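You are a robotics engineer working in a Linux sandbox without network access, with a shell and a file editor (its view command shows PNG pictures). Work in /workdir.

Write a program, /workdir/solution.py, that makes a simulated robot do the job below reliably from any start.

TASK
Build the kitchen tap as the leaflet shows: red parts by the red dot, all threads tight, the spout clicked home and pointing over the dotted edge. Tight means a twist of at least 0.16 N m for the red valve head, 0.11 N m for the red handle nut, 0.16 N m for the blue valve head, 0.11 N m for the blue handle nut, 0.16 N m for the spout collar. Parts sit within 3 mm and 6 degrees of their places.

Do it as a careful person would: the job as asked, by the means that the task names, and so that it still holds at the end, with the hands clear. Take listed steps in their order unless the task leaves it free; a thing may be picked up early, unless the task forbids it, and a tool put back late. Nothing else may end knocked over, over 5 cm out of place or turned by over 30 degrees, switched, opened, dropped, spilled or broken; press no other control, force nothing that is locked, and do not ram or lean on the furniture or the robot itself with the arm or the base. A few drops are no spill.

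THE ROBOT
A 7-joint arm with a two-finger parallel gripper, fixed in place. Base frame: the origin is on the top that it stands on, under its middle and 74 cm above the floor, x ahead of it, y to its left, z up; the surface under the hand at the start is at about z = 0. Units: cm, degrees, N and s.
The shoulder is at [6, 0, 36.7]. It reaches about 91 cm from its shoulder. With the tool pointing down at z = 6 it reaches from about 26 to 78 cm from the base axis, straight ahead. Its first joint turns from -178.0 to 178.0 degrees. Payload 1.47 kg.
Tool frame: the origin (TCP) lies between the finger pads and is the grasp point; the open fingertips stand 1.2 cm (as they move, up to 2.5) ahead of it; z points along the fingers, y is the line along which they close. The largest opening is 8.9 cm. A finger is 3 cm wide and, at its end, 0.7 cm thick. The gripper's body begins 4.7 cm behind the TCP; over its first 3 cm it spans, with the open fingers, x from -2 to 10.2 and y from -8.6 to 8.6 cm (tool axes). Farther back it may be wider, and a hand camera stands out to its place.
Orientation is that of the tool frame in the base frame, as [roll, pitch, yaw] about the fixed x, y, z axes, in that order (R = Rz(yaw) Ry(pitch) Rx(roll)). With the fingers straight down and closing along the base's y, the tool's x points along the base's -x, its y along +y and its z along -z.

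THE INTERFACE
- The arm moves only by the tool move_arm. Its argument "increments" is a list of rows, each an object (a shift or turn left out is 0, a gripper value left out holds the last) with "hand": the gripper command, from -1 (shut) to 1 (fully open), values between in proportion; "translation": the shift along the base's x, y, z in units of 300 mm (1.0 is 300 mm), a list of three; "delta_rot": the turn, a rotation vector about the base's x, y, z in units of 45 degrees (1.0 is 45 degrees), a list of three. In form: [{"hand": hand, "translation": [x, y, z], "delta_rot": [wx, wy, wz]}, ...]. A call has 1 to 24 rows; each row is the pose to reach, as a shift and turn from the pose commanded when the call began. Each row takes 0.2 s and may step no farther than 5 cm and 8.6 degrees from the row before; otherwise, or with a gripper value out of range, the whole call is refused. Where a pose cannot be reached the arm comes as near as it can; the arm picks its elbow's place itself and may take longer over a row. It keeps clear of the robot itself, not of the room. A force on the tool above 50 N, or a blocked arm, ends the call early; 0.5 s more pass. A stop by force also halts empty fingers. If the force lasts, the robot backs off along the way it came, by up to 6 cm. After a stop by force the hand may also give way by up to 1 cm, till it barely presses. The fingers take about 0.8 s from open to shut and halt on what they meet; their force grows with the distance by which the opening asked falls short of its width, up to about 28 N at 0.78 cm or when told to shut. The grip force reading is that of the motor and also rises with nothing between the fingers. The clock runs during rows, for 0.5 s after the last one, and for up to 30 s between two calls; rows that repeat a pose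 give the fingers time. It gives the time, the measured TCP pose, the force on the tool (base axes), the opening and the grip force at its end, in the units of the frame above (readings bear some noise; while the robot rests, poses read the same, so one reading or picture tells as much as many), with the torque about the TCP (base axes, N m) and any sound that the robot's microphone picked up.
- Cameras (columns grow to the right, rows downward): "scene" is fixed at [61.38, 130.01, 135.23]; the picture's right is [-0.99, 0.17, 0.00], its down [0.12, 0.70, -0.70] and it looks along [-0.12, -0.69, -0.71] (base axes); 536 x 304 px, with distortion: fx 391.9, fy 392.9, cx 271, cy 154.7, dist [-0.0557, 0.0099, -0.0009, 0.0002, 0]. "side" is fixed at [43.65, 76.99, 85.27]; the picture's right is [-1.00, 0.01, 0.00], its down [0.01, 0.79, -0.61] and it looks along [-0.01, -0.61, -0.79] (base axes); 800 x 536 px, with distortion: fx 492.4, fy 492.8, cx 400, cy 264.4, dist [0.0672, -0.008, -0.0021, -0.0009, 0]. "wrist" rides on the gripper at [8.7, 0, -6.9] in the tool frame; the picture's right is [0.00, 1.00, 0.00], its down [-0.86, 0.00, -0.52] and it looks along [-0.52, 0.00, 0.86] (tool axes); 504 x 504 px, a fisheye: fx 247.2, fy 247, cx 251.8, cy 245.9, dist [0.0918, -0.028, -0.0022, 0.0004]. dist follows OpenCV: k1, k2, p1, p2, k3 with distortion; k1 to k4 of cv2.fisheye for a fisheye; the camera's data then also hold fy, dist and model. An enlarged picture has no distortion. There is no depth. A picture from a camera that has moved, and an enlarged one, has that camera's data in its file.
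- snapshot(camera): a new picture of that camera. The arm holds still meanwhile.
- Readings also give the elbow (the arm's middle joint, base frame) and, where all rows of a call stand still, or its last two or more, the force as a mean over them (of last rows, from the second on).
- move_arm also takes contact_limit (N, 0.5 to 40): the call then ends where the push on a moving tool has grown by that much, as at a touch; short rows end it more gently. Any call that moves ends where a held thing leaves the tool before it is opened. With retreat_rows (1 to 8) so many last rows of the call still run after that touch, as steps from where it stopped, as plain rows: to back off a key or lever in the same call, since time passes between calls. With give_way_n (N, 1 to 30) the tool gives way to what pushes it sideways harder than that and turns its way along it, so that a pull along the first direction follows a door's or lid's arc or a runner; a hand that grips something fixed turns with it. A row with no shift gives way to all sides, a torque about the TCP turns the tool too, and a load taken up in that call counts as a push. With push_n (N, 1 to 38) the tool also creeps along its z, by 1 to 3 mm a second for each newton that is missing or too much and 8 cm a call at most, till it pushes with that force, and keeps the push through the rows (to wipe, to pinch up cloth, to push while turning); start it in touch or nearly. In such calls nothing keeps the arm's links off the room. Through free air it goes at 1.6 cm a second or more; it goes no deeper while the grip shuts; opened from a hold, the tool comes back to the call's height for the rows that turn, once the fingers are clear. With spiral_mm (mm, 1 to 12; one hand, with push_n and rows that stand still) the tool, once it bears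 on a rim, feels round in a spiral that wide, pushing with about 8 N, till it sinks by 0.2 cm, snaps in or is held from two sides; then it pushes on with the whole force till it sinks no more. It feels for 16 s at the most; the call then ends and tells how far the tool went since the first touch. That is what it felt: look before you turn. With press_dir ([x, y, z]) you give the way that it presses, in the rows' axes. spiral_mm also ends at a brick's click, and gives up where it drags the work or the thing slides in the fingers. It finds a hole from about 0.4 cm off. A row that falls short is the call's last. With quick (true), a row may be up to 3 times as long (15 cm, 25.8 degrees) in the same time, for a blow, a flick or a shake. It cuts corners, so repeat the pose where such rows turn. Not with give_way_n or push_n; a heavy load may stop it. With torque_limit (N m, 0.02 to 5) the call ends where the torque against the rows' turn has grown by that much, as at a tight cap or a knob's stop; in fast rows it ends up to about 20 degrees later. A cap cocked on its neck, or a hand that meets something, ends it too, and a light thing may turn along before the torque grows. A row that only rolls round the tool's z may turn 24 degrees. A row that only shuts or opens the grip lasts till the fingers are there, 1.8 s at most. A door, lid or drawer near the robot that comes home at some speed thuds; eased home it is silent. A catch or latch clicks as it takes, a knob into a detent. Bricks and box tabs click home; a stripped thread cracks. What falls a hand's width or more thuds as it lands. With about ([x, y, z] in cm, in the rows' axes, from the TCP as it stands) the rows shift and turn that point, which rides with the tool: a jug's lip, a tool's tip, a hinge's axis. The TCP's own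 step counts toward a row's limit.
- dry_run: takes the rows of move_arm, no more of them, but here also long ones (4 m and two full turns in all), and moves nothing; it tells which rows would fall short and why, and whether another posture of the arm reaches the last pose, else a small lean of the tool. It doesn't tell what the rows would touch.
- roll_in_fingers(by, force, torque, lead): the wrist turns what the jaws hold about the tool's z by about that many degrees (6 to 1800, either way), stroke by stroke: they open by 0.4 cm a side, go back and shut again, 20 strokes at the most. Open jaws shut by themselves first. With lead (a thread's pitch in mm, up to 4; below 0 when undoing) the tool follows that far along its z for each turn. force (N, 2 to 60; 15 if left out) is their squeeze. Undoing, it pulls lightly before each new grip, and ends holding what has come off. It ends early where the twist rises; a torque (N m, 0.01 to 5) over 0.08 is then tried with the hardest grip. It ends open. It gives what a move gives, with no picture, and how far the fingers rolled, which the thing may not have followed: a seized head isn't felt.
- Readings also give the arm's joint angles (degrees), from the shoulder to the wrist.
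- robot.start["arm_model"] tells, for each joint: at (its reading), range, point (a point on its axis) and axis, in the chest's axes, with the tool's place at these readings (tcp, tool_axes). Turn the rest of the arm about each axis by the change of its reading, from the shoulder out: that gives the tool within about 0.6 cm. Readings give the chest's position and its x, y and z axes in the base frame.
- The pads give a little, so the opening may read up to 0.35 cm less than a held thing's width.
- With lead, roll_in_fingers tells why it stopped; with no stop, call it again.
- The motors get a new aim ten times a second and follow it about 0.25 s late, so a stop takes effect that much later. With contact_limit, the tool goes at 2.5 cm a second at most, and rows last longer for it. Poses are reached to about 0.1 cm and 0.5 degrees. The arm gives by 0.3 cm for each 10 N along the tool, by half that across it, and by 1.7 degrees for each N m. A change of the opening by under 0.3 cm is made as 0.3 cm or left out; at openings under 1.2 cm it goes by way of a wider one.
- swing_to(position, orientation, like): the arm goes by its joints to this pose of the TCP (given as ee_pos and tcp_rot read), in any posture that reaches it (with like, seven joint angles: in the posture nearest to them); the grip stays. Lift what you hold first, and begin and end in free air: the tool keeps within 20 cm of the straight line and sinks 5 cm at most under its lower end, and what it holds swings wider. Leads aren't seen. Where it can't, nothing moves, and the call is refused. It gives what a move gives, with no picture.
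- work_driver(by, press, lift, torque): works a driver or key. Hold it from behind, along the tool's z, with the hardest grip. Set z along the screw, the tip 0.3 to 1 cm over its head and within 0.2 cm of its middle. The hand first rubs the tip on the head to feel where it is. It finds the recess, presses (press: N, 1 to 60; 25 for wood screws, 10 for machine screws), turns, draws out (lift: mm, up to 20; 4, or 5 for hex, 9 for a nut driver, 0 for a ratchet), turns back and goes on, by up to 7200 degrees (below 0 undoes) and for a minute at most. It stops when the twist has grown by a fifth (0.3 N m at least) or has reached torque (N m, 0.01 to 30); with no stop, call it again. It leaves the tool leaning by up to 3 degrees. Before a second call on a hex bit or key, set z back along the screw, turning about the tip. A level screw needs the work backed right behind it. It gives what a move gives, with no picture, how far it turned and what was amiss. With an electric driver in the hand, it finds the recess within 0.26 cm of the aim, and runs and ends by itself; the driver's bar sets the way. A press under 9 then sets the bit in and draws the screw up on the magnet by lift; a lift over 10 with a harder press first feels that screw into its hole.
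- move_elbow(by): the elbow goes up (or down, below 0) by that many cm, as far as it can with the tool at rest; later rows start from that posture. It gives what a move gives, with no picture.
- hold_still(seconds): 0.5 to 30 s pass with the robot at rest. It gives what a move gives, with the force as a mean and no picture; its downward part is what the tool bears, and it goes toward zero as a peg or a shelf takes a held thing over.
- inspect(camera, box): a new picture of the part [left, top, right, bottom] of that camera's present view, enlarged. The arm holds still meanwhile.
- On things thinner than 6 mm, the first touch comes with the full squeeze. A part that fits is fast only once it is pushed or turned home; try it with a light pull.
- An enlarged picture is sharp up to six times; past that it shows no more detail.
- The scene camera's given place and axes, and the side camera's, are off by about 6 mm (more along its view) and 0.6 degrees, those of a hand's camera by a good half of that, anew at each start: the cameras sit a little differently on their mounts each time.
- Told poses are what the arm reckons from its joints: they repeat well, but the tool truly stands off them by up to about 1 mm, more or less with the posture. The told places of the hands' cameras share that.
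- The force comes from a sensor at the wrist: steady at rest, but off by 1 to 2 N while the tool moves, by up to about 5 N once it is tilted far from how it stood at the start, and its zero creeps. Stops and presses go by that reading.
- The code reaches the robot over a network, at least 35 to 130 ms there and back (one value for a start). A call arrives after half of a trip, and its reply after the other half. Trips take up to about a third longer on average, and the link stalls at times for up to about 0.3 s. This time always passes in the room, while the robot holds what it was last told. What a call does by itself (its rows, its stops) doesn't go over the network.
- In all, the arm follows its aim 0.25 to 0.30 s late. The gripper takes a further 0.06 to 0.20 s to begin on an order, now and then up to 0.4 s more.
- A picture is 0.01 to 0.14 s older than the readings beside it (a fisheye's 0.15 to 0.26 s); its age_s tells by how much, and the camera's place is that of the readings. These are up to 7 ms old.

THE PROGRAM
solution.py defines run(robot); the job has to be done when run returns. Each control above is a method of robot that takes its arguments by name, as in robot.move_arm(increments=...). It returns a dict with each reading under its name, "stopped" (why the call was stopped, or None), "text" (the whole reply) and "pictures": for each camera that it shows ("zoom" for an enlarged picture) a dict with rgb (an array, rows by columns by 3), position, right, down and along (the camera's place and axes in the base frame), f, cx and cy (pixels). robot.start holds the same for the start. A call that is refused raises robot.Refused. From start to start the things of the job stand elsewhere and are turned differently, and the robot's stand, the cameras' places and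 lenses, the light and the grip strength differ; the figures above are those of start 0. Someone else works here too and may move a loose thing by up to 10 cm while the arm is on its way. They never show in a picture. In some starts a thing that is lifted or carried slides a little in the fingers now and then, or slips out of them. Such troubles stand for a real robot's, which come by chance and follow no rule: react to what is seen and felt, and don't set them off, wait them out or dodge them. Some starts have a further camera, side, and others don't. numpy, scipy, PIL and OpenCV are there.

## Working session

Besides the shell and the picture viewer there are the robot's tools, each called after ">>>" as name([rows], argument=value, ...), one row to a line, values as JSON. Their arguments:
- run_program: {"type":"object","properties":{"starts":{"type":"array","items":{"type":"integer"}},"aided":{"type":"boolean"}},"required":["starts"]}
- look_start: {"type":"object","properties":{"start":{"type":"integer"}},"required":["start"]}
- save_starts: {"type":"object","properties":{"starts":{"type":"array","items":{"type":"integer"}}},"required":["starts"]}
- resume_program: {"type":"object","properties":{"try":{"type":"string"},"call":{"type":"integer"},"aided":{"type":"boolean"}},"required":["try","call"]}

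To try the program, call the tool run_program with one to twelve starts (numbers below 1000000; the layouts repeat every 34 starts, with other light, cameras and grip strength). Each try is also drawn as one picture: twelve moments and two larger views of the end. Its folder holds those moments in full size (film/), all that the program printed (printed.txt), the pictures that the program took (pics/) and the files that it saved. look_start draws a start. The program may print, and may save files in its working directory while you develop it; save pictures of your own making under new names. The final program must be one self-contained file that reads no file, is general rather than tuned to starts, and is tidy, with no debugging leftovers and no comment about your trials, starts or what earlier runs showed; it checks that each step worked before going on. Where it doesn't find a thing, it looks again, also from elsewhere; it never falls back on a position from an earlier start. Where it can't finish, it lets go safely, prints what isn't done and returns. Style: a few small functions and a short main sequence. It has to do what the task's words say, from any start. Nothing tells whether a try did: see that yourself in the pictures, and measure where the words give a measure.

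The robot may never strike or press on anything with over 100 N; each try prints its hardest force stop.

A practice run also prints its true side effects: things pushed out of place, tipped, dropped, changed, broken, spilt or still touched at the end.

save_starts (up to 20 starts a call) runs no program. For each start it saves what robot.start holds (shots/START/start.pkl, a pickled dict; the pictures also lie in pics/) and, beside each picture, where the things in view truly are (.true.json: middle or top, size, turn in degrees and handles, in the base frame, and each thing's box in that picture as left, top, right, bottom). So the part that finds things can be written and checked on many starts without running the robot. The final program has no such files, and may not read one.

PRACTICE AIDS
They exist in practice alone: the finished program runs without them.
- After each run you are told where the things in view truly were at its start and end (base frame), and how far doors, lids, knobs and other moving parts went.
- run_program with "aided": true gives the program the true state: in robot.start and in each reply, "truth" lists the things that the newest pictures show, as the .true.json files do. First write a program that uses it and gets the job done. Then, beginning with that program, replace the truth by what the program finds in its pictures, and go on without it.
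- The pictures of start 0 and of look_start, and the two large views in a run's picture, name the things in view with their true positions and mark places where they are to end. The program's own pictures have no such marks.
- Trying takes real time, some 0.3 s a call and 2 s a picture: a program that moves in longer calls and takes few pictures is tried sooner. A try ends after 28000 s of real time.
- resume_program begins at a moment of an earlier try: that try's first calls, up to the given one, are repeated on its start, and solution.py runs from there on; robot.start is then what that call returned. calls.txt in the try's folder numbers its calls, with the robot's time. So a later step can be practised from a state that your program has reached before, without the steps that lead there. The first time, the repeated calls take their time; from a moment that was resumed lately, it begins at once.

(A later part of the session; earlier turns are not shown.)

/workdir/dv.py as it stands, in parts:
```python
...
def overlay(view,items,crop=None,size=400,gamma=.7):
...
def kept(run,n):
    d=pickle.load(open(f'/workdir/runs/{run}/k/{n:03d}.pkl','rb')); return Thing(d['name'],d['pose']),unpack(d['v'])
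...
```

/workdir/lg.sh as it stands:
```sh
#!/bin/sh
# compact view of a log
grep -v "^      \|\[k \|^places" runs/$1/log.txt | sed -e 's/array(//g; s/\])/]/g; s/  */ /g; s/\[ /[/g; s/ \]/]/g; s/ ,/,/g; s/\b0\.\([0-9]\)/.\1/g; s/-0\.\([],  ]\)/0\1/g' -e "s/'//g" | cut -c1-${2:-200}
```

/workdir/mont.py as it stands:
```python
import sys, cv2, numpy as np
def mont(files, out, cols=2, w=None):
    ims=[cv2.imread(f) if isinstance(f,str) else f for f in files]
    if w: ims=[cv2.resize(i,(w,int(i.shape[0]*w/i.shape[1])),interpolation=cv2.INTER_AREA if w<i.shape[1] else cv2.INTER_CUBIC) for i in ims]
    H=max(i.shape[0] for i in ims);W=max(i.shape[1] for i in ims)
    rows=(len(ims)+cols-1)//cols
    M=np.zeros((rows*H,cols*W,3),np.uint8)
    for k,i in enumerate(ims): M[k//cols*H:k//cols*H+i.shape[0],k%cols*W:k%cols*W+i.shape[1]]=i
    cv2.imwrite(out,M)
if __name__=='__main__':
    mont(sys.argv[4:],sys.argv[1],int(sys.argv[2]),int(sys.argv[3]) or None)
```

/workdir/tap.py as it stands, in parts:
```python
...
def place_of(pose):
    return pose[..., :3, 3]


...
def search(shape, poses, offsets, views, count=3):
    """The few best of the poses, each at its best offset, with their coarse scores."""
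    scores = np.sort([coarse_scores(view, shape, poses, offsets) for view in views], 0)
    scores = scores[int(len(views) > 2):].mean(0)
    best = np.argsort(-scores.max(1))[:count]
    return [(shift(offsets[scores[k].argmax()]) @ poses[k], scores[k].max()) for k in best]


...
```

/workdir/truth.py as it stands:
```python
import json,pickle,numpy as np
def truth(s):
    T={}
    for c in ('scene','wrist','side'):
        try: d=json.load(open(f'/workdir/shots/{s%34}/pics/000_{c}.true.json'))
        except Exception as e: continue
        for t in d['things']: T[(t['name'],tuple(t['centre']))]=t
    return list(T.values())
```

```bash
cd /workdir && ls runs/018_start41 runs/018_start41/film; grep -c "left the tool" runs/018_*/log.txt; grep -c SLID runs/018_*/log.txt; grep "^places" runs/018_start41/log.txt | cut -c1-700; ./lg.sh 018_start41 200 | tail -22
```

```text
runs/018_start41:
calls.txt
film
film.png
k
log.txt
pics
printed.txt
solution.py
st
survey1.pkl
survey2.pkl
survey3.pkl
survey4.pkl
survey5.pkl

runs/018_start41/film:
00_0s.png
01_21s.png
02_43s.png
03_93s.png
04_118s.png
05_147s.png
06_176s.png
07_218s.png
08_270s.png
09_378s.png
10_476s.png
11_582s.png
runs/018_start34/log.txt:0
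runs/018_start36/log.txt:1
runs/018_start38/log.txt:0
runs/018_start39/log.txt:4
runs/018_start41/log.txt:1
runs/018_start45/log.txt:0
runs/018_start46/log.txt:1
runs/018_start47/log.txt:0
runs/018_start59/log.txt:0
runs/018_start61/log.txt:1
runs/018_start34/log.txt:0
runs/018_start36/log.txt:1
runs/018_start38/log.txt:0
runs/018_start39/log.txt:2
runs/018_start41/log.txt:0
runs/018_start45/log.txt:0
runs/018_start46/log.txt:1
runs/018_start47/log.txt:0
runs/018_start59/log.txt:1
runs/018_start61/log.txt:0
places 37 [('spout', [-38.4, -1.1, 14.7], 1, 0.59), ('rosette', [20.0, -0.8, 1.7], 0, 0.64), ('rosette', [47.4, 5.2, 0.6], 0, 0.62), ('shroud', [-8.2, -9.2, 2.7], 3, 0.57), ('shroud', [-28.8, -9.1, 2.7], 0, 0.56), ('red head', [48.3, 12.3, 1.4], 96, 0.54), ('collar', [-30.5, -1.2, 2.1], 1, 0.59), ('plunger', [30.8, 5.6, 3.1], 0, 0.56), ('rosette', [5.2, 20.4, 0.5], 2, 0.47), ('gasket', [29.7, 15.2, 2.2], 1, 0.6), ('plunger', [32.6, 11.4, 3.2], 1, 0.52), ('blue head', [20.5, 7.2, 4.5], 0, 0.39), ('gasket', [37.2, 15.2, 2.1], 4, 0.54), ('gasket', [22.2, 15.2, 2.3], 1, 0.53), ('red nut', [-43.8, 12.1, 1.2], 34, 0.43), ('blue nut', [-28.2, 14.9, 2.2], 33, 0.42), ('handle', [-30.2, 7.2, 2.0], 5, 
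places 79 [('spout', [-38.4, -1.1, 14.7], 1, 0.59), ('shroud', [-8.3, -9.3, 2.7], 0, 0.56), ('shroud', [-28.7, -9.0, 2.7], 1, 0.53), ('gasket', [29.7, 15.2, 2.2], 1, 0.71), ('red head', [48.4, 12.4, 1.0], 95, 0.47), ('gasket', [22.2, 15.2, 2.2], 1, 0.67), ('plunger', [32.5, 11.4, 2.8], 0, 0.59), ('gasket', [37.2, 15.2, 2.3], 2, 0.66), ('collar', [-30.4, -1.2, 2.1], 1, 0.55), ('plunger', [31.0, 5.8, 3.1], 10, 0.52), ('blue head', [20.5, 7.2, 4.5], 0, 0.39), ('red nut', [-43.8, 12.1, 1.2], 42, 0.42), ('blue nut', [-28.1, 14.9, 2.2], 31, 0.36), ('handle', [-21.1, 7.3, 1.9], 4, 0.36), ('handle', [-30.1, 7.2, 1.8], 5, 0.34), ('rosette', [37.3, 15.0, 0.9], 14, 0.19)]
places 79 [('spout', [-38.4, -1.1, 14.7], 1, 0.59), ('shroud', [-8.3, -9.3, 2.7], 0, 0.61), ('red head', [48.4, 12.3, 1.3], 95, 0.54), ('shroud', [-28.8, -9.1, 2.7], 0, 0.52), ('gasket', [22.2, 15.2, 2.1], 1, 0.65), ('plunger', [32.6, 11.3, 3.1], 0, 0.53), ('gasket', [29.7, 15.2, 2.2], 1, 0.59), ('plunger', [30.9, 5.6, 3.0], 0, 0.52), ('gasket', [37.2, 15.1, 2.3], 2, 0.55), ('blue head', [20.5, 7.1, 4.5], 0, 0.35), ('red nut', [-43.8, 12.1, 1.2], 41, 0.5), ('collar', [-30.5, -1.1, 2.0], 0, 0.41), ('handle', [-21.2, 7.2, 1.9], 2, 0.48), ('blue nut', [-28.4, 15.1, 1.8], 25, 0.43), ('handle', [-30.2, 7.3, 1.8], 3, 0.41), ('rosette', [-13.3, 2.0, 1.2], 17, 0.16)]
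places 79 [('spout', [-38.4, -1.1, 14.7], 1, 0.59), ('shroud', [-8.1, -9.2, 2.7], 3, 0.57), ('shroud', [-28.7, -9.1, 2.7], 0, 0.56), ('red head', [48.3, 12.3, 1.4], 96, 0.53), ('collar', [-30.5, -1.2, 2.1], 1, 0.57), ('gasket', [22.2, 15.2, 2.2], 1, 0.62), ('gasket', [29.7, 15.2, 2.2], 3, 0.62), ('plunger', [30.9, 5.6, 3.2], 0, 0.53), ('plunger', [32.7, 11.4, 3.2], 0, 0.53), ('gasket', [37.2, 15.2, 2.3], 1, 0.58), ('blue head', [20.5, 7.2, 4.5], 0, 0.4), ('red nut', [-43.8, 12.2, 1.1], 32, 0.47), ('handle', [-21.1, 7.3, 1.9], 2, 0.42), ('blue nut', [-28.2, 14.9, 2.2], 31, 0.4), ('handle', [-30.2, 7.3, 1.8], 2, 0.35)]
places 79 [('spout', [-38.4, -1.1, 14.7], 1, 0.59), ('shroud', [-28.7, -9.0, 2.7], 1, 0.56), ('shroud', [-8.3, -9.3, 2.7], 0, 0.55), ('gasket', [29.7, 15.2, 2.3], 3, 0.73), ('plunger', [32.5, 11.4, 2.9], 0, 0.63), ('gasket', [22.2, 15.2, 2.2], 0, 0.67), ('plunger', [30.8, 5.6, 3.1], 0, 0.58), ('gasket', [37.2, 15.2, 2.1], 10, 0.61), ('collar', [-30.5, -1.1, 2.1], 1, 0.52), ('blue head', [20.5, 7.2, 4.4], 0, 0.38), ('red nut', [-43.8, 12.1, 1.2], 41, 0.42), ('handle', [-30.1, 7.3, 1.8], 2, 0.35), ('handle', [-21.1, 7.3, 1.9], 3, 0.33), ('blue nut', [-28.1, 14.9, 2.2], 31, 0.31), ('rosette', [-12.9, -2.1, 1.6], 17, 0.18)]
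 examined rosette [-9.45 1.77 1.63] []
 swing from [-36.4, -32.7, -41.6, 130.0, -21.8, 76.2, 19.7]
 swung to [-85.0, -22.8, -2.6, 130.5, -.9, 72.2, .6] None
 swing from [-43.9, -31.5, 31.4, 132.8, 16.1, 75.4, -15.0]
 swung to [-5.2, -25.9, .1, 133.0, -.1, 73.2, .2] None
 examined rosette [10.42 3.88 6.05] [(rosette, .07, 25, 4.95), (shroud, .13, 27, 3.2), (collar, .12, 33, 2.6)]
 swing from [-35.7, -4.3, -30.2, 112.4, -2.0, 71.1, 1.2]
 swung to [-64.9, -3.6, -1.6, 112.2, -.2, 71.4, .4] None
 examined rosette [-37.81 -14.75 .29] []
 swing from [-29.8, -20.7, 29.6, 125.9, 10.6, 72.5, -9.8]
 swung to [4.6, -17.6, -.2, 126.2, -.1, 71.5, .2] None
 examined rosette [8.63 2.74 6.34] [(collar, .12, 29, .6)]
 swing from [-44.0, -41.0, -36.7, 135.7, -23.4, 80.1, -1.8]
 swung to [-93.0, -31.1, .4, 136.9, .3, 74.2, -25.3] None
 swing from [-54.8, -36.2, 27.8, 136.3, 16.5, 77.1, -41.4]
 swung to [-18.3, -31.2, -.8, 136.9, -.3, 74.2, -24.6] None
 swing from [16.1, 27.4, 25.4, 74.3, -11.6, 80.9, -18.2]
 swung to [33.5, 25.6, .9, 74.1, -.4, 80.5, -24.7] None
 examined rosette [-12.89 -2.05 1.62] []
 examined rosette [46.54 13.8 1.34] [(red head, .47, 97, 2.29), (red head, .48, 97, 2.3)]
 bedded 97.55 [-.01 -.01 2.07] .48 .03
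 examined rosette [-2.65 -1.79 1.42] []
```

View /workdir/runs/018_start41/film.png

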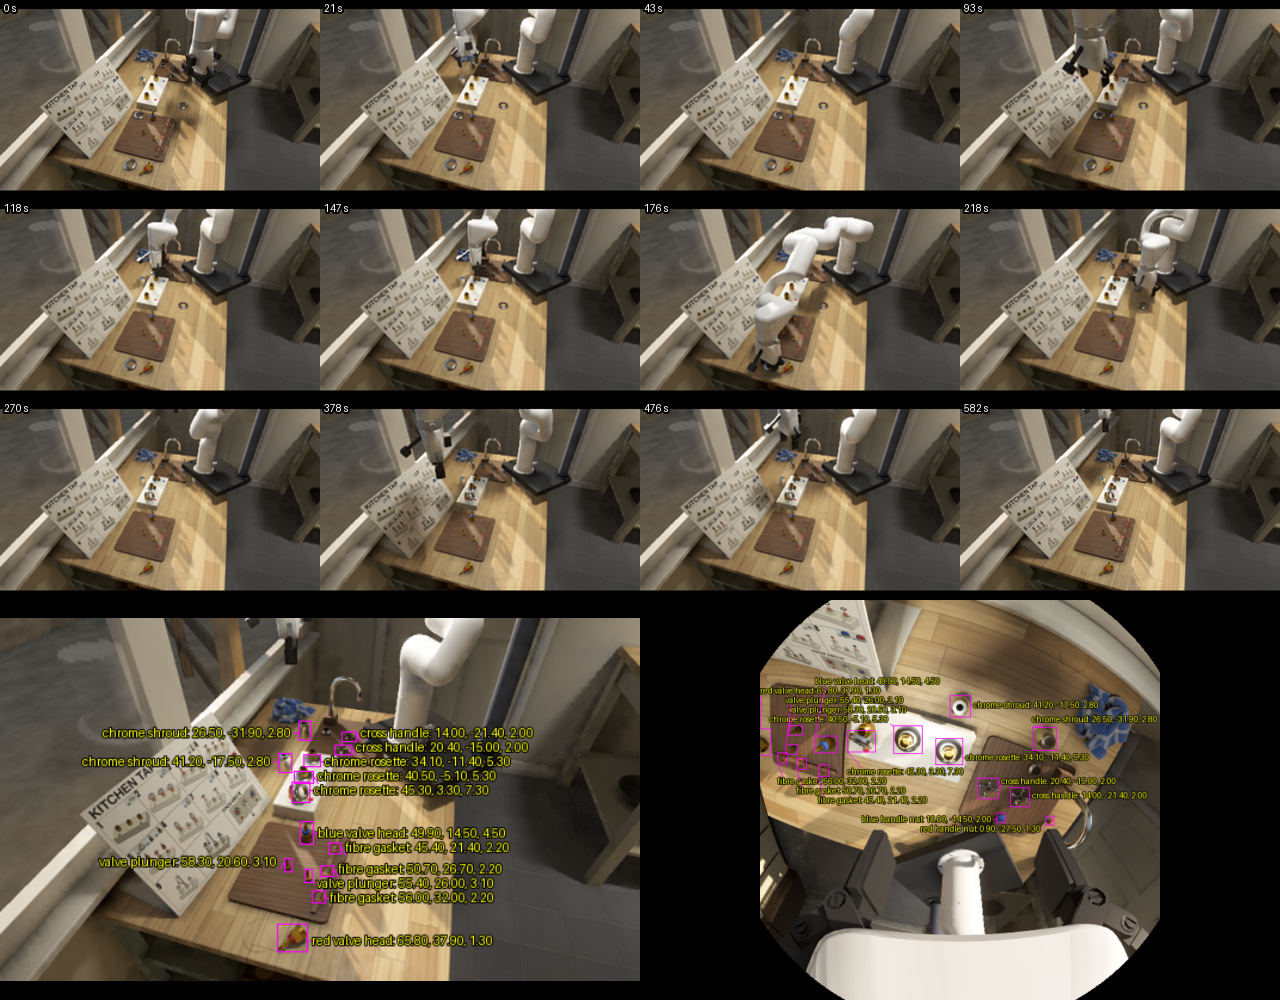

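```bash
cd /workdir && echo --- 36; ./lg.sh 018_start36 200 | sed -n '/== gasket 0/,$p' | grep -v "swing\|swung" | head -34; echo --- 61;  ./lg.sh 018_start61 250 | sed -n '/== gasket 1/,$p' | head -12; echo --- 45;  ./lg.sh 018_start45 250 | sed -n '/== gasket -1/,$p' | head -42
```

```text
--- 36
== gasket 0 clock 514.0 real 913
 examined gasket [29.65 15.31 2.11] [(gasket, .46, 6, .09), (gasket, .28, 17, .15), (collar, .13, 19, .5), (red nut, .31, 174, .6)]
 bedded 6.67 [.03 .01 .09] .46 .45
 last look [17.13 44.73 2.14] moved [-.01 -.01 0.] .63 hold [0 0. 2.19] tool [46.1 76.01 4.33 .21 .19 -1.01] True
 gripped 2.92 17.7 off [-.03 -.01 -.19] F [-.2 .2 -.2]
 in hand ([-.06, -.07, .02], [0., 0, 0.], .55) ([-.41, -.05, .48], [0., 3., 0], .38) 
 peck [0. 0.] height 7.25 off [.04 .03] F [-1.7 -.6 8.4]
 felt gasket 7.06 off [-.04 .07] open 2.68
== gasket 1 clock 569.8 real 1005
 examined gasket [37.15 15.27 2.2] [(gasket, .52, 4, .19), (gasket, .36, 7, .1), (red nut, .3, 168, .6), (collar, .15, 28, .63)]
 bedded 4.34 [.02 0. .07] .52 .54
 last look [17.15 52.23 2.11] moved [-.02 0 0] .65 hold [0 0. 2.19] tool [53.41 77.94 4.31 .29 .14 -2.9] True
 gripped 2.92 17.6 off [.01 0 -.21] F [.1 .4 -.5]
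 in hand ([0, -.04, -.02], [0, -4., 0], .4) ([-.33, -.05, .19], [-1., -2., 0], .5) SLID
 peck [0. 0.] height 7.88 off [.02 .03] F [-.1 0. 5.8]
 peck [.07 0.] height 7.78 off [.15 .07] F [.2 .3 6.1]
 felt gasket 7.87 off [.09 .01] open 2.72
 pressed 7.58
 short stopped in row 1: the held thing left the tool; the commanded pose is now the measured one 
 gripped 2.72 1.8 off [-.01 .04 -.23] F [3.3 -3.3 -.8]
TROUBLE the fingers did not close on the gasket [34.8, 10.0, 6.6, 152.3, -4.1, 18.0, .6]
 examined gasket [4.59 .58 1.08] []
--- 61
== gasket 1 clock 585.2 real 1098
 examined gasket [29.86 14.97 2.13] [(gasket, .38, 8, .03), (gasket, .33, 6, .19), (collar, .15, 10, .36), (red nut, .22, 169, .49)]
 bedded 8.31 [.02 .01 -.02] .38 .38
TROUBLE there is no room to take the gasket [21.6, 44.5, 7.1, 86.9, -6.8, 48.8, 3.9]
 examined gasket [29.87 14.96 2.14] [(gasket, .43, 4, .04), (gasket, .43, 6, .04), (red nut, .28, 172, .5), (collar, .16, 7, .35)]
 bedded 4.61 [0. .01 .01] .43 .4
TROUBLE there is no room to take the gasket [21.4, 44.3, 7.3, 87.3, -6.8, 48.4, 3.8]
 examined gasket [29.84 14.98 2.16] [(gasket, .36, 9, .1), (gasket, .31, 8, .22), (red nut, .27, 167, .53), (collar, .15, 6, .35)]
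 bedded 9.98 [0 .03 .05] .36 .35
TROUBLE there is no room to take the gasket [21.4, 44.2, 7.3, 87.5, -7.0, 48.4, 3.8]
 examined gasket [29.84 14.96 2.12] [(gasket, .47, 4, .05), (gasket, .41, 10, .04), (red nut, .23, 169, .47), (collar, .17, 10, .38)]
 bedded 4.94 [.01 .01 0] .47 .45
--- 45
== gasket -1 clock 473.9 real 864
 examined gasket [29.64 15.1 2.17] [(gasket, .51, 0, .21), (gasket, .37, 7, .27), (collar, .15, 28, .5), (collar, .15, 17, .81)]
 bedded .76 [0 0 0] .51 .52
 dry [31.5, -27.8, -9.3, 179.6, -6.9, 43.1, -35.2] [[11. 0 5. -27. 27. 45.]
 [26. -14. 4. 0. 17. -1.]] row 7, 8, 9, 10, 11, 12, 13, 14, 15 (row 7: the arm would meet the robots body; short by 1.4 cm and 7.0 degrees; another posture of the arm reaches t
 dry [31.5, -27.8, -9.3, 179.6, -6.9, 43.1, -35.2] [[11. 0 5. -27. 27. 45.]] row 7, 8, 9, 10, 11, 12, 13, 14 (row 7: the arm would meet the robots body; short by .4 cm and 2.0 degrees; another posture of the arm reaches the l
 dry [31.5, -27.8, -9.3, 179.6, -6.9, 43.1, -35.2] [[12. 1. 4. -27. 27. -136.]
 [30. -18. 4. 1. -17. 3.]] row 9, 10, 11, 12, 13, 14, 16 (row 9: the arm would meet the robots body; short by .1 cm and 3.0 degrees; another posture of the arm reaches the las
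 dry [31.5, -27.8, -9.3, 179.6, -6.9, 43.1, -35.2] [[12. 1. 4. -27. 27. -136.]] row 18, 19, 20, 21, 22, 23, 24 (row 18: the arm would meet the robots body; short by .1 cm and 3.0 degrees; another posture of the arm reaches the l
 dry [31.5, -27.8, -9.3, 179.6, -6.9, 43.1, -35.2] [[12. 2. 4. -37. 40. -137.]
 [30. -19. 4. 25. -22. 49.]] row 10, 11, 12, 13, 14, 15 (row 10: the arm would meet the robots body; short by .3 cm and 170.0 degrees; another posture of the arm reaches the las
 dry [31.5, -27.8, -9.3, 179.6, -6.9, 43.1, -35.2] [[12. 2. 4. -37. 40. -137.]] row 20, 21, 22, 23, 24 (row 20: the arm would meet the robots body; short by .3 cm and 9.0 degrees; another posture of the arm reaches the last pose
 dry [31.5, -27.8, -9.3, 179.6, -6.9, 43.1, -35.2] [[12. 4. 4. -51. 35. -124.]
 [30. -19. 4. 31. -27. 49.]] row 10, 11, 12, 13, 14, 15 (row 10: the arm would meet the robots body; short by .4 cm and 184.0 degrees; another posture of the arm reaches the las
 dry [31.5, -27.8, -9.3, 179.6, -6.9, 43.1, -35.2] [[12. 4. 4. -51. 35. -124.]] row 20, 21, 22, 23, 24 (row 20: the arm would meet the robots body; short by .3 cm and 336.0 degrees; no clear posture reaches the last pose from he
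 dry [31.5, -27.8, -9.3, 179.6, -6.9, 43.1, -35.2] [[12. 0. 4. -23. 40. -150.]
 [30. -18. 4. -17. -19. -42.]] row 10, 11, 12, 13, 14, 15, 16 (row 10: the arm would meet the robots body; short by .3 cm and 168.0 degrees; another posture of the arm reaches the
 dry [31.5, -27.8, -9.3, 179.6, -6.9, 43.1, -35.2] [[12. 0. 4. -23. 40. -150.]] row 19, 20, 21, 22, 23, 24 (row 19: the arm would meet the robots body; short by .1 cm and 4.0 degrees; another posture of the arm reaches the last 
TROUBLE there is no room to take the gasket [31.5, -27.8, -9.3, 179.6, -6.9, 43.1, -35.2]
 examined gasket [22.13 15.11 2.12] [(gasket, .54, 1, .16), (gasket, .43, 5, .2), (collar, .15, 18, .79), (red nut, .21, 43, .28)]
 bedded 1.22 [.02 0 .02] .54 .57
 dry [2.6, -20.4, -14.0, 174.5, -8.0, 40.8, 5.6] [[14. -34. 4. -29. 6. 79.]
 [26. -14. 4. 0. 9. -1.]] row 10, 11, 12, 13, 14 (row 10: the arm would meet the robots body; short by .6 cm and .0 degrees; another posture of the arm reaches the last pose
 dry [2.6, -20.4, -14.0, 174.5, -8.0, 40.8, 5.6] [[14. -34. 4. -29. 6. 79.]] row 15, 16, 17, 18, 19 (row 15: the arm would meet the robots body; short by .6 cm and .0 degrees; no clear posture reaches the last pose from here
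 dry [2.6, -20.4, -14.0, 174.5, -8.0, 40.8, 5.6] [[14. -34. 4. -29. 6. -101.]
 [27. -14. 4. 0 -9. -1.]] row 11, 12, 13, 14 (row 11: the arm would meet the robots body; short by 4.2 cm and .0 degrees; another posture of the arm reaches the last pose)
 dry [2.6, -20.4, -14.0, 174.5, -8.0, 40.8, 5.6] [[14. -34. 4. -29. 6. -101.]] row 21, 22, 23, 24 (row 21: the arm would meet the robots body; short by .7 cm and .0 degrees; no clear posture reaches the last pose from here; it
 dry [2.6, -20.4, -14.0, 174.5, -8.0, 40.8, 5.6] [[14. -36. 5. 5. 30. -9.]
 [26. -14. 4. 0. 9. -1.]] row 9, 10, 11, 12, 13, 14 (row 9: the arm would meet the robots body; short by .4 cm and .0 degrees; another posture of the arm reaches the last po
 dry [2.6, -20.4, -14.0, 174.5, -8.0, 40.8, 5.6] [[14. -36. 5. 5. 30. -9.]] row 11, 12, 13, 14, 15 (row 11: the arm would meet the robots body; short by .4 cm and .0 degrees; another posture of the arm reaches the last pose
 dry [2.6, -20.4, -14.0, 174.5, -8.0, 40.8, 5.6] [[14. -29. 4. -62. 1. -91.]
 [30. -19. 4. 31. -27. 49.]] row 11, 12, 13, 14, 19, 20, 21, 22, 23, 24 (row 11: the arm would meet the robots body; short by 6.6 cm and .0 degrees; another posture of the arm r
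 dry [2.6, -20.4, -14.0, 174.5, -8.0, 40.8, 5.6] [[14. -29. 4. -62. 1. -91.]] row 21, 22, 23, 24 (row 21: the arm would meet the robots body; short by 3.0 cm and .0 degrees; no clear posture reaches the last pose from here; it
TROUBLE there is no room to take the gasket [2.6, -20.4, -14.0, 174.5, -8.0, 40.8, 5.6]
 examined gasket [37.09 14.99 1.87] [(gasket, .62, 0, .42), (gasket, .42, 7, .27), (red nut, .17, 83, .15)]
 bedded .87 [-.01 -.01 -.01] .62 .62
 dry [49.4, -20.6, 2.0, 175.7, 1.1, 40.0, -40.5] [[13. 31. 5. 37. 9. -76.]
 [22. -9. 4. 2. 17. -6.]] row 11, 12, 13 (row 11: the arm would meet the robots body; short by 3.2 cm and .0 degrees; another posture of the arm reaches the last pose)
 dry [49.4, -20.6, 2.0, 175.7, 1.1, 40.0, -40.5] [[13. 31. 5. 37. 9. -76.]] row 22, 23, 24 (row 22: the arm would meet the robots body; short by 3.2 cm and .0 degrees; another posture of the arm reaches the last pose)
 dry [49.4, -20.6, 2.0, 175.7, 1.1, 40.0, -40.5] [[13. 33. 5. -6. 29. 12.]
 [22. -9. 4. -1. 9. 9.]] row 10, 11, 12, 13 (row 10: the arm would meet the robots body; short by 3.6 cm and .0 degrees; another posture of the arm reaches the last pose)
 dry [49.4, -20.6, 2.0, 175.7, 1.1, 40.0, -40.5] [[13. 33. 5. -6. 29. 12.]] row 14, 15, 16, 17 (row 14: the arm would meet the robots body; short by 3.6 cm and .0 degrees; no clear posture reaches the last pose from here; it
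```

```bash
cd /workdir && ./lg.sh 018_start45 170 | sed -n '/== gasket -1/,$p' | grep -v "^ dry\|^ \[\|bedded" | head -60; echo --- 59; ./lg.sh 018_start59 330 | sed -n '/== blue nut/,$p' | head -14; cat runs/017_start*/solution.py | tail -40; ls runs/017*
```

```text
== gasket -1 clock 473.9 real 864
 examined gasket [29.64 15.1 2.17] [(gasket, .51, 0, .21), (gasket, .37, 7, .27), (collar, .15, 28, .5), (collar, .15, 17, .81)]
TROUBLE there is no room to take the gasket [31.5, -27.8, -9.3, 179.6, -6.9, 43.1, -35.2]
 examined gasket [22.13 15.11 2.12] [(gasket, .54, 1, .16), (gasket, .43, 5, .2), (collar, .15, 18, .79), (red nut, .21, 43, .28)]
TROUBLE there is no room to take the gasket [2.6, -20.4, -14.0, 174.5, -8.0, 40.8, 5.6]
 examined gasket [37.09 14.99 1.87] [(gasket, .62, 0, .42), (gasket, .42, 7, .27), (red nut, .17, 83, .15)]
 last look [17.06 7.13 2.16] moved [-.03 -.03 -.02] .59 hold [.8 -.8 2.2] tool [13.46 27.94 4.34 52.44 16.07 106.92] False
 gripped 2.93 16.2 off [.01 .02 -.18] F [.6 0. -2.6]
 in hand ([.03, .08, .11], [0, 1., 0], .69) ([-.72, -.02, .76], [0., 1., 0.], .16) 
 set down [-.13 .01 -.11] at [20.65 -2.35 1.77] 21.18
 swing from [-95.0, -61.2, 49.3, 132.9, 41.8, 95.0, -43.0]
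 swung to [-17.9, -31.1, -.2, 136.7, -.2, 74.4, .2] None
 examined gasket [20.65 -2.35 1.77] [(gasket, .44, 3, .47), (gasket, .38, 6, .56), (red nut, .2, 170, 1.08), (collar, .11, 23, .14)]
 last look [34.5 -9.47 1.4] moved [.01 .01 .04] .62 hold [0. 0. 2.36] tool [30.04 -18.38 3.76 -.01 .2 3.46] True
 touched short by [.04 .02 -.17] [.5 .2 .5]
 gripped 3.05 18.3 off [.06 .02 -.17] F [-.6 .4 3.3]
 in hand ([-.03, 0., .14], [0, 0, 0], .64) ([-.07, 0., .18], [0, 0, 0], .64) 
 peck [0. 0.] height 7.12 off [0. .01] F [-1.9 -.3 .9]
 felt gasket 7.08 off [.08 -.05] open 2.76
== gasket 0 clock 624.5 real 1156
 examined gasket [22.27 15.03 2.12] [(gasket, .46, 0, .06), (gasket, .43, 5, .15), (collar, .14, 15, .8), (handle, .13, 6, .92)]
 last look [17.01 -7.82 2.12] moved [.02 .01 -.01] .61 hold [1.1 1.1 2.08] tool [13.86 -28.99 4.18 -59.91 17.24 -105.91] False
 gripped 2.93 16.6 off [.03 .09 -.19] F [-1.2 1.4 -.5]
 in hand ([.03, .08, -.03], [0, 1., 0], .67) ([-.08, .07, .05], [0, 21., 0], .63) 
 set down [.03 .04 -.09] at [20.68 -2.51 1.79] 20.69
 swing from [-98.5, -5.5, 75.8, 109.6, -174.8, -71.9, 173.7]
 swung to [-19.0, -31.0, .8, 136.7, .3, 74.4, -.4] None
 examined gasket [20.68 -2.51 1.79] [(gasket, .45, 3, .43), (gasket, .36, 9, .49), (red nut, .23, 172, 1.08), (collar, .12, 23, .27)]
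 last look [34.53 -9.43 1.37] moved [0. -.01 .03] .6 hold [0. 0. 2.37] tool [30.07 -18.31 3.75 .22 .39 3.3] True
 gripped 3.05 18.8 off [0 -.02 -.15] F [-1. 1.1 7.]
 in hand ([.01, 0, .06], [0., 0., 0.], .6) ([-.18, 0, .4], [0, 5., 0.], .45) 
 peck [0. 0.] height 7.15 off [.02 -.03] F [.4 1.2 7.]
 felt gasket 7.05 off [-.02 -.01] open 2.76
== gasket 1 clock 744.1 real 1340
 examined gasket [29.79 14.97 2.12] [(gasket, .48, 5, .07), (gasket, .3, 7, .1), (collar, .1, 16, .59), (red nut, .23, 161, .37)]
TROUBLE there is no room to take the gasket [14.9, -39.9, 1.7, 177.6, 1.5, 57.1, -40.9]
 examined gasket [29.77 14.95 2.13] [(gasket, .48, 3, .07), (gasket, .33, 6, .14), (collar, .11, 17, .7), (red nut, .17, 166, .42)]
TROUBLE there is no room to take the gasket [14.2, -39.9, 2.3, 177.5, 2.2, 57.2, -41.7]
 examined gasket [29.78 14.94 2.14] [(gasket, .53, 0, .01), (gasket, .46, 5, .04), (collar, .12, 30, .46), (collar, .08, 24, .68)]
TROUBLE there is no room to take the gasket [14.7, -39.2, 2.0, 177.3, 1.6, 57.2, -41.0]
 examined gasket [29.79 14.95 2.15] [(gasket, .31, 7, .21), (gasket, .39, 6, .2), (collar, .11, 32, .43), (collar, .1, 21, .48)]
TROUBLE there is no room to take the gasket [13.9, -40.1, 2.8, 177.6, 2.5, 57.4, -41.7]
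 examined gasket [29.75 14.99 2.09] [(gasket, .56, 0, .12), (gasket, .49, 5, .12), (collar, .1, 21, .51), (handle, .13, 5, .63)]
TROUBLE there is no room to take the gasket [14.2, -39.9, 2.4, 177.6, 1.9, 57.2, -41.1]
 examined gasket [29.78 14.95 2.15] [(gasket, .64, 0, .05), (gasket, .52, 5, .13), (collar, .1, 21, .49), (collar, .11, 17, .56)]
TROUBLE there is no room to take the gasket [14.8, -39.9, 2.0, 177.6, 1.5, 57.2, -40.7]
 examined gasket [29.77 14.96 2.12] [(gasket, .48, 5, .07), (gasket, .5, 5, .08), (collar, .11, 16, .68), (collar, .11, 17, .66)]
TROUBLE there is no room to take the gasket [14.3, -39.5, 2.6, 177.3, 2.1, 57.4, -41.2]
 examined gasket [29.76 14.97 2.14] [(gasket, .66, 1, .05), (gasket, .59, 1, .1), (collar, .13, 18, .65), (red nut, .24, 163, .44)]
TROUBLE there is no room to take the gasket [14.7, -40.1, 1.7, 177.7, 1.7, 57.3, -41.1]
--- 59
== blue nut -1 clock 1442.3 real 2371
 dry [-26.3, -64.8, -64.0, 173.8, -51.2, 79.1, 39.7] [[15. -94. 12. 0 15. -40.]] row 12, 13, 14 (row 12: the arm would meet the robots body; short by 2.6 cm and .0 degrees; another posture of the arm reaches the last pose)
 examined blue nut [-28.27 15.03 1.79] [(blue nut, .37, 12, .43), (blue nut, .33, 26, .47)]
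 bedded 12.38 [-.02 0 -.04] .37 .32
 dry [-47.6, -27.0, -13.5, 179.9, -10.1, 42.0, -33.6] [[16. -75. 4. 0. 14. 0]
 [25. -45. 4. 0. 0. 0]] row 10, 11, 12, 13, 14 (row 10: the arm would meet the robots body; short by .9 cm and .0 degrees; another posture of the arm reaches the last pose
 dry [-47.6, -27.0, -13.5, 179.9, -10.1, 42.0, -33.6] [[16. -75. 4. 0. 14. 0]] row 14, 15, 16, 17, 18 (row 14: the arm would meet the robots body; short by .9 cm and .0 degrees; another posture of the arm reaches the last pose
 dry [-47.6, -27.0, -13.5, 179.9, -10.1, 42.0, -33.6] [[16. -73. 4. -25. 48. -153.]
 [25. -57. 4. -36. -19. -63.]] row 11, 12, 13, 14, 17, 18, 19, 20, 21, 22, 23, 24 (row 11: the arm would meet the robots body; short by 1.6 cm and 5.0 degrees; another posture of t
 dry [-47.6, -27.0, -13.5, 179.9, -10.1, 42.0, -33.6] [[16. -73. 4. -25. 48. -153.]] row 22, 23, 24 (row 22: the arm would meet the robots body; short by 1.7 cm and .0 degrees; another posture of the arm reaches the last pose)
 dry [-47.6, -27.0, -13.5, 179.9, -10.1, 42.0, -33.6] [[16. -72. 4. -41. 47. -139.]
 [25. -57. 4. -43. -22. -63.]] row 11, 12, 13, 14, 16, 24 (row 11: the arm would meet the robots body; short by 1.5 cm and 5.0 degrees; another posture of the arm reaches the last 
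 dry [-47.6, -27.0, -13.5, 179.9, -10.1, 42.0, -33.6] [[16. -72. 4. -41. 47. -139.]] row 22, 23, 24 (row 22: the arm would meet the robots body; short by 1.5 cm and .0 degrees; another posture of the arm reaches the last pose)
 dry [-47.6, -27.0, -13.5, 179.9, -10.1, 42.0, -33.6] [[16. -79. 4. 51. 35. 124.]
        poses=[*from_polar(np.array(rows)),*[shift(place_of(B-from_polar(mid[None])[0])*t)@from_polar(mid[None])[0] for t in (.33,.66,1)],backed(P,2.5),P]
        d=robot.dry_run(increments=arm.rows(poses))
        out.append((row,d.get('would fall short'),d['text'] if k<3 else ''))
    pickle.dump(out,open('reach.pkl','wb'))
import sys,os,re,pickle; sys.path.insert(0,'/workdir')
from tap import *
def run(robot):
    arm=Arm(robot); s=int(re.search(r'start(\d+)',os.getcwd()).group(1)); rng=np.random.default_rng(s)
    go_high(arm,40,0); arm.swing(from_polar(np.array([[40,0,HIGH,0,0,0.]]))[0]); arm.go(from_polar(np.array([[40,0,28,0,0,0.]]))[0])
    out=[]
    for k in range(500):
        near=k%2
        r=rng.uniform(10,20) if near else rng.uniform(18,80); z=rng.uniform(3.5,5) if near else rng.uniform(3,16)
        m=rng.uniform(5,60) if near else 65*rng.uniform(0,1)**.7; a=rng.uniform(0,np.pi) if near else rng.uniform(0,2*np.pi)
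        row=np.array([r,0,z,m*np.cos(a),m*np.sin(a),rng.uniform(-120,120) if near else rng.uniform(-165,165)])
        P=from_polar(row[None])[0]; B=backed(P,5)
        mid=polar(B); mid[2]=max(mid[2],15); st=polar(arm.aim)
        rows=[st+(mid-st)*t for t in np.linspace(0,1,17)[1:]]
        poses=[*from_polar(np.array(rows)),*[shift(place_of(B-from_polar(mid[None])[0])*t)@from_polar(mid[None])[0] for t in (.33,.66,1)],backed(P,2.5),P]
        d=robot.dry_run(increments=arm.rows(poses))
        out.append((row,d.get('would fall short'),d['text'] if k<3 else ''))
    pickle.dump(out,open('reach.pkl','wb'))
import sys,os,re,pickle; sys.path.insert(0,'/workdir')
from tap import *
def run(robot):
    arm=Arm(robot); s=int(re.search(r'start(\d+)',os.getcwd()).group(1)); rng=np.random.default_rng(s)
    go_high(arm,40,0); arm.swing(from_polar(np.array([[40,0,HIGH,0,0,0.]]))[0]); arm.go(from_polar(np.array([[40,0,28,0,0,0.]]))[0])
    out=[]
    for k in range(500):
        near=k%2
        r=rng.uniform(10,20) if near else rng.uniform(18,80); z=rng.uniform(3.5,5) if near else rng.uniform(3,16)
        m=rng.uniform(5,60) if near else 65*rng.uniform(0,1)**.7; a=rng.uniform(0,np.pi) if near else rng.uniform(0,2*np.pi)
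        row=np.array([r,0,z,m*np.cos(a),m*np.sin(a),rng.uniform(-120,120) if near else rng.uniform(-165,165)])
        P=from_polar(row[None])[0]; B=backed(P,5)
        mid=polar(B); mid[2]=max(mid[2],15); st=polar(arm.aim)
        rows=[st+(mid-st)*t for t in np.linspace(0,1,17)[1:]]
        poses=[*from_polar(np.array(rows)),*[shift(place_of(B-from_polar(mid[None])[0])*t)@from_polar(mid[None])[0] for t in (.33,.66,1)],backed(P,2.5),P]
        d=robot.dry_run(increments=arm.rows(poses))
        out.append((row,d.get('would fall short'),d['text'] if k<3 else ''))
    pickle.dump(out,open('reach.pkl','wb'))
runs/017_start11:
calls.txt
film
film.png
log.txt
pics
printed.txt
reach.pkl
solution.py

runs/017_start16:
calls.txt
film
film.png
log.txt
pics
printed.txt
reach.pkl
solution.py

runs/017_start20:
calls.txt
film
film.png
log.txt
pics
printed.txt
reach.pkl
solution.py
```

```bash
cd /workdir && for s in 36 39 46 59; do grep -B3 -A4 SLID runs/018_start$s/log.txt | grep -v "^      " | sed -e 's/array(//g; s/  */ /g' | grep "in hand\|\[k\|peck\|gripped\|last" | cut -c1-190; echo; done; grep -h "in hand" runs/018_start*/log.txt | wc -l
```

```text
 last look [17.15 52.23 2.11] moved [-0.02 -0. -0. ] 0.65 hold [-0. 0. 2.19] tool [53.41 77.94 4.31 0.29 0.14 -2.9 ] True
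 [k 34 ]
 gripped 2.92 17.6 off [ 0.01 -0. -0.21] F [ 0.1 0.4 -0.5]
 in hand ([-0. , -0.04, -0.02]), [-0., -4., -0.]), 0.4) ([-0.33, -0.05, 0.19]), [-1., -2., -0.]), 0.5) SLID
 [k 35 ]

 [ 32. -64. 4. 35. -30. 49.]] row 2, 3, 4, 5, 6 (row 2: joint 2, 7 at its end (1 is at the shoulder); short by 2.3 cm and 1.0 degrees; another posture of the arm reaches the last p
 in hand ([-0.06, 0.01, -0.07]), [-0., -0., -0.]), 0.2) ([-0.3 , 0.01, 0.08]), [-0., 1., -0.]), 0.71) SLID
 [k 44 ]
 last look [44.57 10.08 2.28] moved [-0.02 0.04 0. ] 0.49 hold [-1.69 0. -0.84] tool [39.51 14.66 4.13 -0.18 35.49 0.06] False
 [k 68 ]
 gripped 3.19 28.4 off [0.01 0.04 0.06] F [-0.6 0.1 0.3]
 in hand ([0.03, 0.03, 0.04]), [0., 1., 1.]), 0.31) ([-0.07, 0.02, -0.11]), [0., 5., 1.]), 0.4) SLID
 [k 69 ]

 last look [16.97 59.75 2.16] moved [-0.01 0. 0. ] 0.6 hold [-0. 0. 2.19] tool [60.75 79.58 4.35 0.3 -0.05 -4.55] True
 [k 37 ]
 gripped 2.91 18.2 off [-0.01 -0.01 -0.22] F [0.1 0. 0.1]
 in hand ([-0.01, -0.03, -0.07]), [ 0., 1., -0.]), 0.04) ([-0.33, -0.08, -0.34]), [-0., 2., 0.]), 0.46) SLID
 [k 38 ]

 last look [46.79 17.17 2.39] moved [ 0.04 0.02 -0. ] 0.25 hold [-1.63 -0. -0.57] tool [ 44.31 22.57 4.1 -53.34 -19.67 -70.38] False
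 [k 42 ]
 gripped 3.17 28.1 off [0.01 0.02 0.04] F [-0.4 0.2 0.5]
 in hand ([-0.06, -0.01, 0.07]), [ 0., 1., -0.]), 0.23) ([-0.35, -0.02, 0.49]), [-0., 3., 0.]), 0.33) SLID
 [k 43 ]
 [k 45 ]

148
```

```bash
cd /workdir && ./py - <<'E'
from dv import *
ims=[]
for run,k in (('018_start36',35),('018_start36',31),('018_start46',38),('018_start39',44),('018_start39',69),('018_start59',43)):
    t,v=kept(run,k); ims.append(overlay(v,[(t.name,t.pose)],size=420)); print(run,k,t.name,place_of(t.pose))
mont(ims,'t.png',3)
E
./lg.sh 018_start46 200 | grep -A5 SLID
```

```text
018_start36 35 gasket [-0.31 -0.05  2.18]
018_start36 31 gasket [-0.09 -0.07  2.02]
018_start46 38 gasket [-0.34 -0.08  1.63]
018_start39 44 collar [-1.29  0.01  1.96]
018_start39 69 red head [1.3  0.02 1.25]
018_start59 43 blue head [-1.89 -0.02  1.3 ]
 in hand ([-.01, -.03, -.07], [0., 1., 0], .04) ([-.33, -.08, -.34], [0, 2., 0.], .46) SLID
 peck [0. 0.] height 7.71 off [.04 -.03] F [-1.5 -1.8 6.3]
 felt gasket 7.77 off [.12 0] open 2.62
 pressed 7.07
== gasket 1 clock 634.4 real 1104
 examined gasket [22.06 15.27 2.17] [(gasket, .61, 0, .07), (gasket, .59, 2, .07), (collar, .16, 18, .59), (red nut, .33, 168, .57)]
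```

View /workdir/t.png

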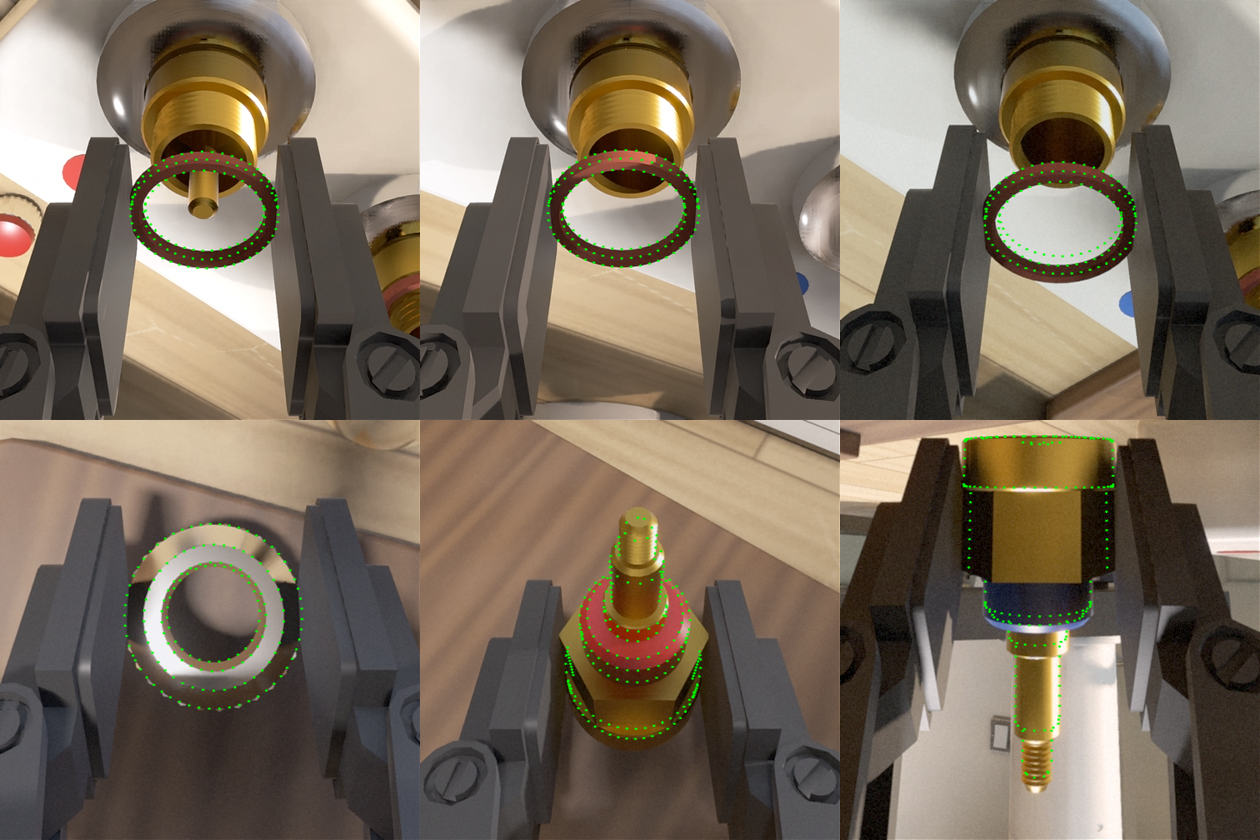

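```bash
cd /workdir && cat > s23.py <<'E'
import re,glob,sys,collections,numpy as np
np.set_printoptions(precision=2,suppress=True,linewidth=200)
R=sys.argv[1]; D=collections.defaultdict(list); P=collections.defaultdict(list); F=collections.defaultdict(list); TM=collections.defaultdict(list)
for f in sorted(glob.glob(f'runs/{R}_start*/log.txt')):
    name=None; n=0; t0=None
    for l in open(f):
        m=re.match(r'== (.*?) (-?\d )?clock ([\d.]+)',l)
        if m:
            if name: TM[name].append(round(float(m[3])-t0))
            name=m[1]; t0=float(m[3])
        if l.startswith('  last look'): onto=l.strip().endswith('True')
        if l.startswith('  in hand') and onto:
            x=[float(v) for v in re.findall(r'-?\d+\.?\d*',l)]; D[name].append(x)
        if l.startswith('  peck'): n+=1
        if l.startswith('  felt'):
            P[name].append(n); n=0; F[name].append(float(re.search(r'felt [a-z ]+([\d.]+)',l)[1]))
for k in D:
    x=np.array(D[k]); print(f'{k:10s}',len(x),'tight',x[:,:3].mean(0),x[:,:3].std(0),'score',x[:,6].min(),np.median(x[:,6]),'free',np.median(x[:,7:10],0),x[:,7:10].std(0),'swing',x[:,11].std().round(1))
for k in P: print(f'{k:10s}','pecks',''.join(str(min(v,9)) for v in P[k]),'felt',np.percentile(F[k],[0,50,100]),'time',np.median(TM[k]))
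E
./py s23.py 018; ./lg.sh 018_start38 160 | sed -n '/== spout/,$p' | grep -v "swing\|swung" | head -70
```

```text
rosette    29 tight [-0.01 -0.01  0.01] [0.04 0.05 0.04] score 0.55 0.64 free [-0.07  0.    0.07] [0.15 0.04 0.16] swing 1.9
plunger    18 tight [-0.04 -0.    0.03] [0.01 0.05 0.05] score 0.33 0.45 free [-0.38  0.    0.84] [0.26 0.05 0.32] swing 12.2
gasket     25 tight [-0.01 -0.02  0.03] [0.03 0.04 0.05] score 0.04 0.57 free [-0.08  0.    0.18] [0.27 0.03 0.32] swing 2.7
collar     5 tight [ 0.01  0.01 -0.05] [0.03 0.03 0.05] score 0.6 0.61 free [ 0.    0.02 -0.08] [0.04 0.03 0.06] swing 0.0
blue head  5 tight [ 0. -0.  0.] [0.02 0.03 0.04] score 0.42 0.46 free [-0.23  0.01  0.2 ] [0.16 0.02 0.14] swing 5.4
red head   5 tight [ 0.   -0.    0.03] [0.03 0.04 0.03] score 0.48 0.5 free [-0.4   0.    0.48] [0.07 0.02 0.09] swing 6.6
shroud     11 tight [ 0.03 -0.   -0.02] [0.03 0.05 0.04] score 0.6 0.66 free [-0.1   0.01  0.04] [0.12 0.03 0.11] swing 1.4
handle     10 tight [ 0.    0.   -0.01] [0.01 0.04 0.02] score 0.43 0.535 free [-0.02  0.01  0.02] [0.04 0.04 0.03] swing 0.9
blue nut   4 tight [-0.01 -0.01 -0.03] [0.01 0.03 0.01] score 0.44 0.475 free [-0.06  0.    0.03] [0.18 0.03 0.24] swing 1.3
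red nut    4 tight [ 0.01  0.01 -0.  ] [0.02 0.04 0.03] score 0.5 0.525 free [-0.11  0.01  0.13] [0.19 0.02 0.25] swing 6.4
rosette    pecks 11111111111111111111111111111 felt [4.65 4.68 4.73] time 88.0
plunger    pecks 111111111111111111 felt [5.86 5.88 5.92] time 58.5
gasket     pecks 1111121111111111111111111 felt [7.05 7.08 7.87] time 54.5
collar     pecks 11111 felt [7.39 7.4  7.46] time 186.0
blue head  pecks 11111 felt [7.33 7.35 7.39] time 201.0
red head   pecks 11111 felt [7.32 7.37 7.39] time 197.0
shroud     pecks 21111111111 felt [5.76 5.79 6.34] time 83.5
handle     pecks 1411111111 felt [11.5  11.52 11.56] time 67.5
blue nut   pecks 1111 felt [13.04 13.05 13.08] time 253.0
red nut    pecks 1111 felt [13.02 13.05 13.09] time 206.5
== spout 0 clock 2066.7 real 3284
 examined spout [-38.49 -1.1 14.62] [(spout, .39, 1, .23)]
 bedded 1.74 [.04 .02 .02] .39 .34
 last look [33.34 -18.64 14.63] moved [.02 .03 -.01] .15 hold [0 0 2.02] tool [33.09 -34.39 16.65 1.84 .11 31.97] True
 gripped 1.76 28.3 off [.08 -.04 .08] F [-.2 .3 -.9]
 spout in hand [2.57 .1 -.26] .03
 peck [0. 0.] height 5.95 off [0 .01] F [-.1 .3 -2.4]
 pulled .44 [-.1 .1 -2.2]
 spout in hand [2.57 .15 -.26] .03
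 peck [0. 0.] height 5.88 off [-.01 .01] F [-.1 .3 -2.2]
 pulled .43 [-.2 .2 -2.2]
 spout in hand [2.62 .1 -.27] .03
 peck [0. 0.] height 5.97 off [-.02 -.04] F [-.3 .1 -1.8]
 pulled .46 [-.1 -.2 -1.9]
TROUBLE the spout does not go home [15.2, -24.1, 21.6, 150.3, 11.0, 53.2, 28.2]
 spout in hand [2.45 -.1 -.24] .04
 peck [0. 0.] height 1.1 off [-.04 -.07] F [-.2 .1 -1.9]
 examined spout [-38.49 -1.1 14.62] [(spout, .12, 3, 1.09)]
spout .2
spout .19
spout .21
TROUBLE the boards, the leaflet and the spout are not all to be seen [57.3, 26.2, 18.0, 74.6, -8.0, 80.5, 4.5]
spout .21
spout .17
spout .21
TROUBLE the boards, the leaflet and the spout are not all to be seen [-24.5, -25.4, -18.0, 131.3, -7.7, 73.2, 7.3]
spout .28
spout .18
spout .22
TROUBLE the boards, the leaflet and the spout are not all to be seen [64.9, 25.5, 7.4, 74.6, -3.2, 80.0, 1.9]
spout .21
spout .16
spout .22
TROUBLE the boards, the leaflet and the spout are not all to be seen [-24.5, -25.6, -17.9, 131.6, -8.0, 72.9, 7.2]
spout .18
spout .18
spout .22
TROUBLE the boards, the leaflet and the spout are not all to be seen [65.7, 25.6, 6.3, 74.3, -2.7, 80.2, 1.3]
spout .27
spout .19
spout .21
TROUBLE the boards, the leaflet and the spout are not all to be seen [-24.4, -25.7, -18.0, 131.5, -7.8, 73.0, 7.2]
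spout .18
spout .18
spout .21
TROUBLE the boards, the leaflet and the spout are not all to be seen [57.5, 25.9, 17.6, 75.0, -7.7, 79.9, 4.6]
spout .28
spout .19
spout .18
TROUBLE the boards, the leaflet and the spout are not all to be seen [-24.7, -25.4, -17.8, 131.3, -7.5, 73.2, 7.4]
spout .18
spout .16
spout .22
TROUBLE the boards, the leaflet and the spout are not all to be seen [65.7, 25.7, 6.4, 74.2, -2.9, 80.3, 1.8]
```

```bash
cd /workdir && grep -A12 "== spout" runs/018_start38/log.txt | grep "\[k"; ./py - <<'E'
from dv import *
import glob
ks=sorted(glob.glob('runs/018_start38/k/*.pkl')); n=len(ks); ims=[]
for k in range(n-9,n):
    t,v=kept('018_start38',k); ims.append(overlay(v,[(t.name,t.pose)],size=400))
mont(ims,'t.png',3)
E
```

```text
   [k 89 ]
   [k 90 ]
   [k 91 ]
   [k 92 ]
```

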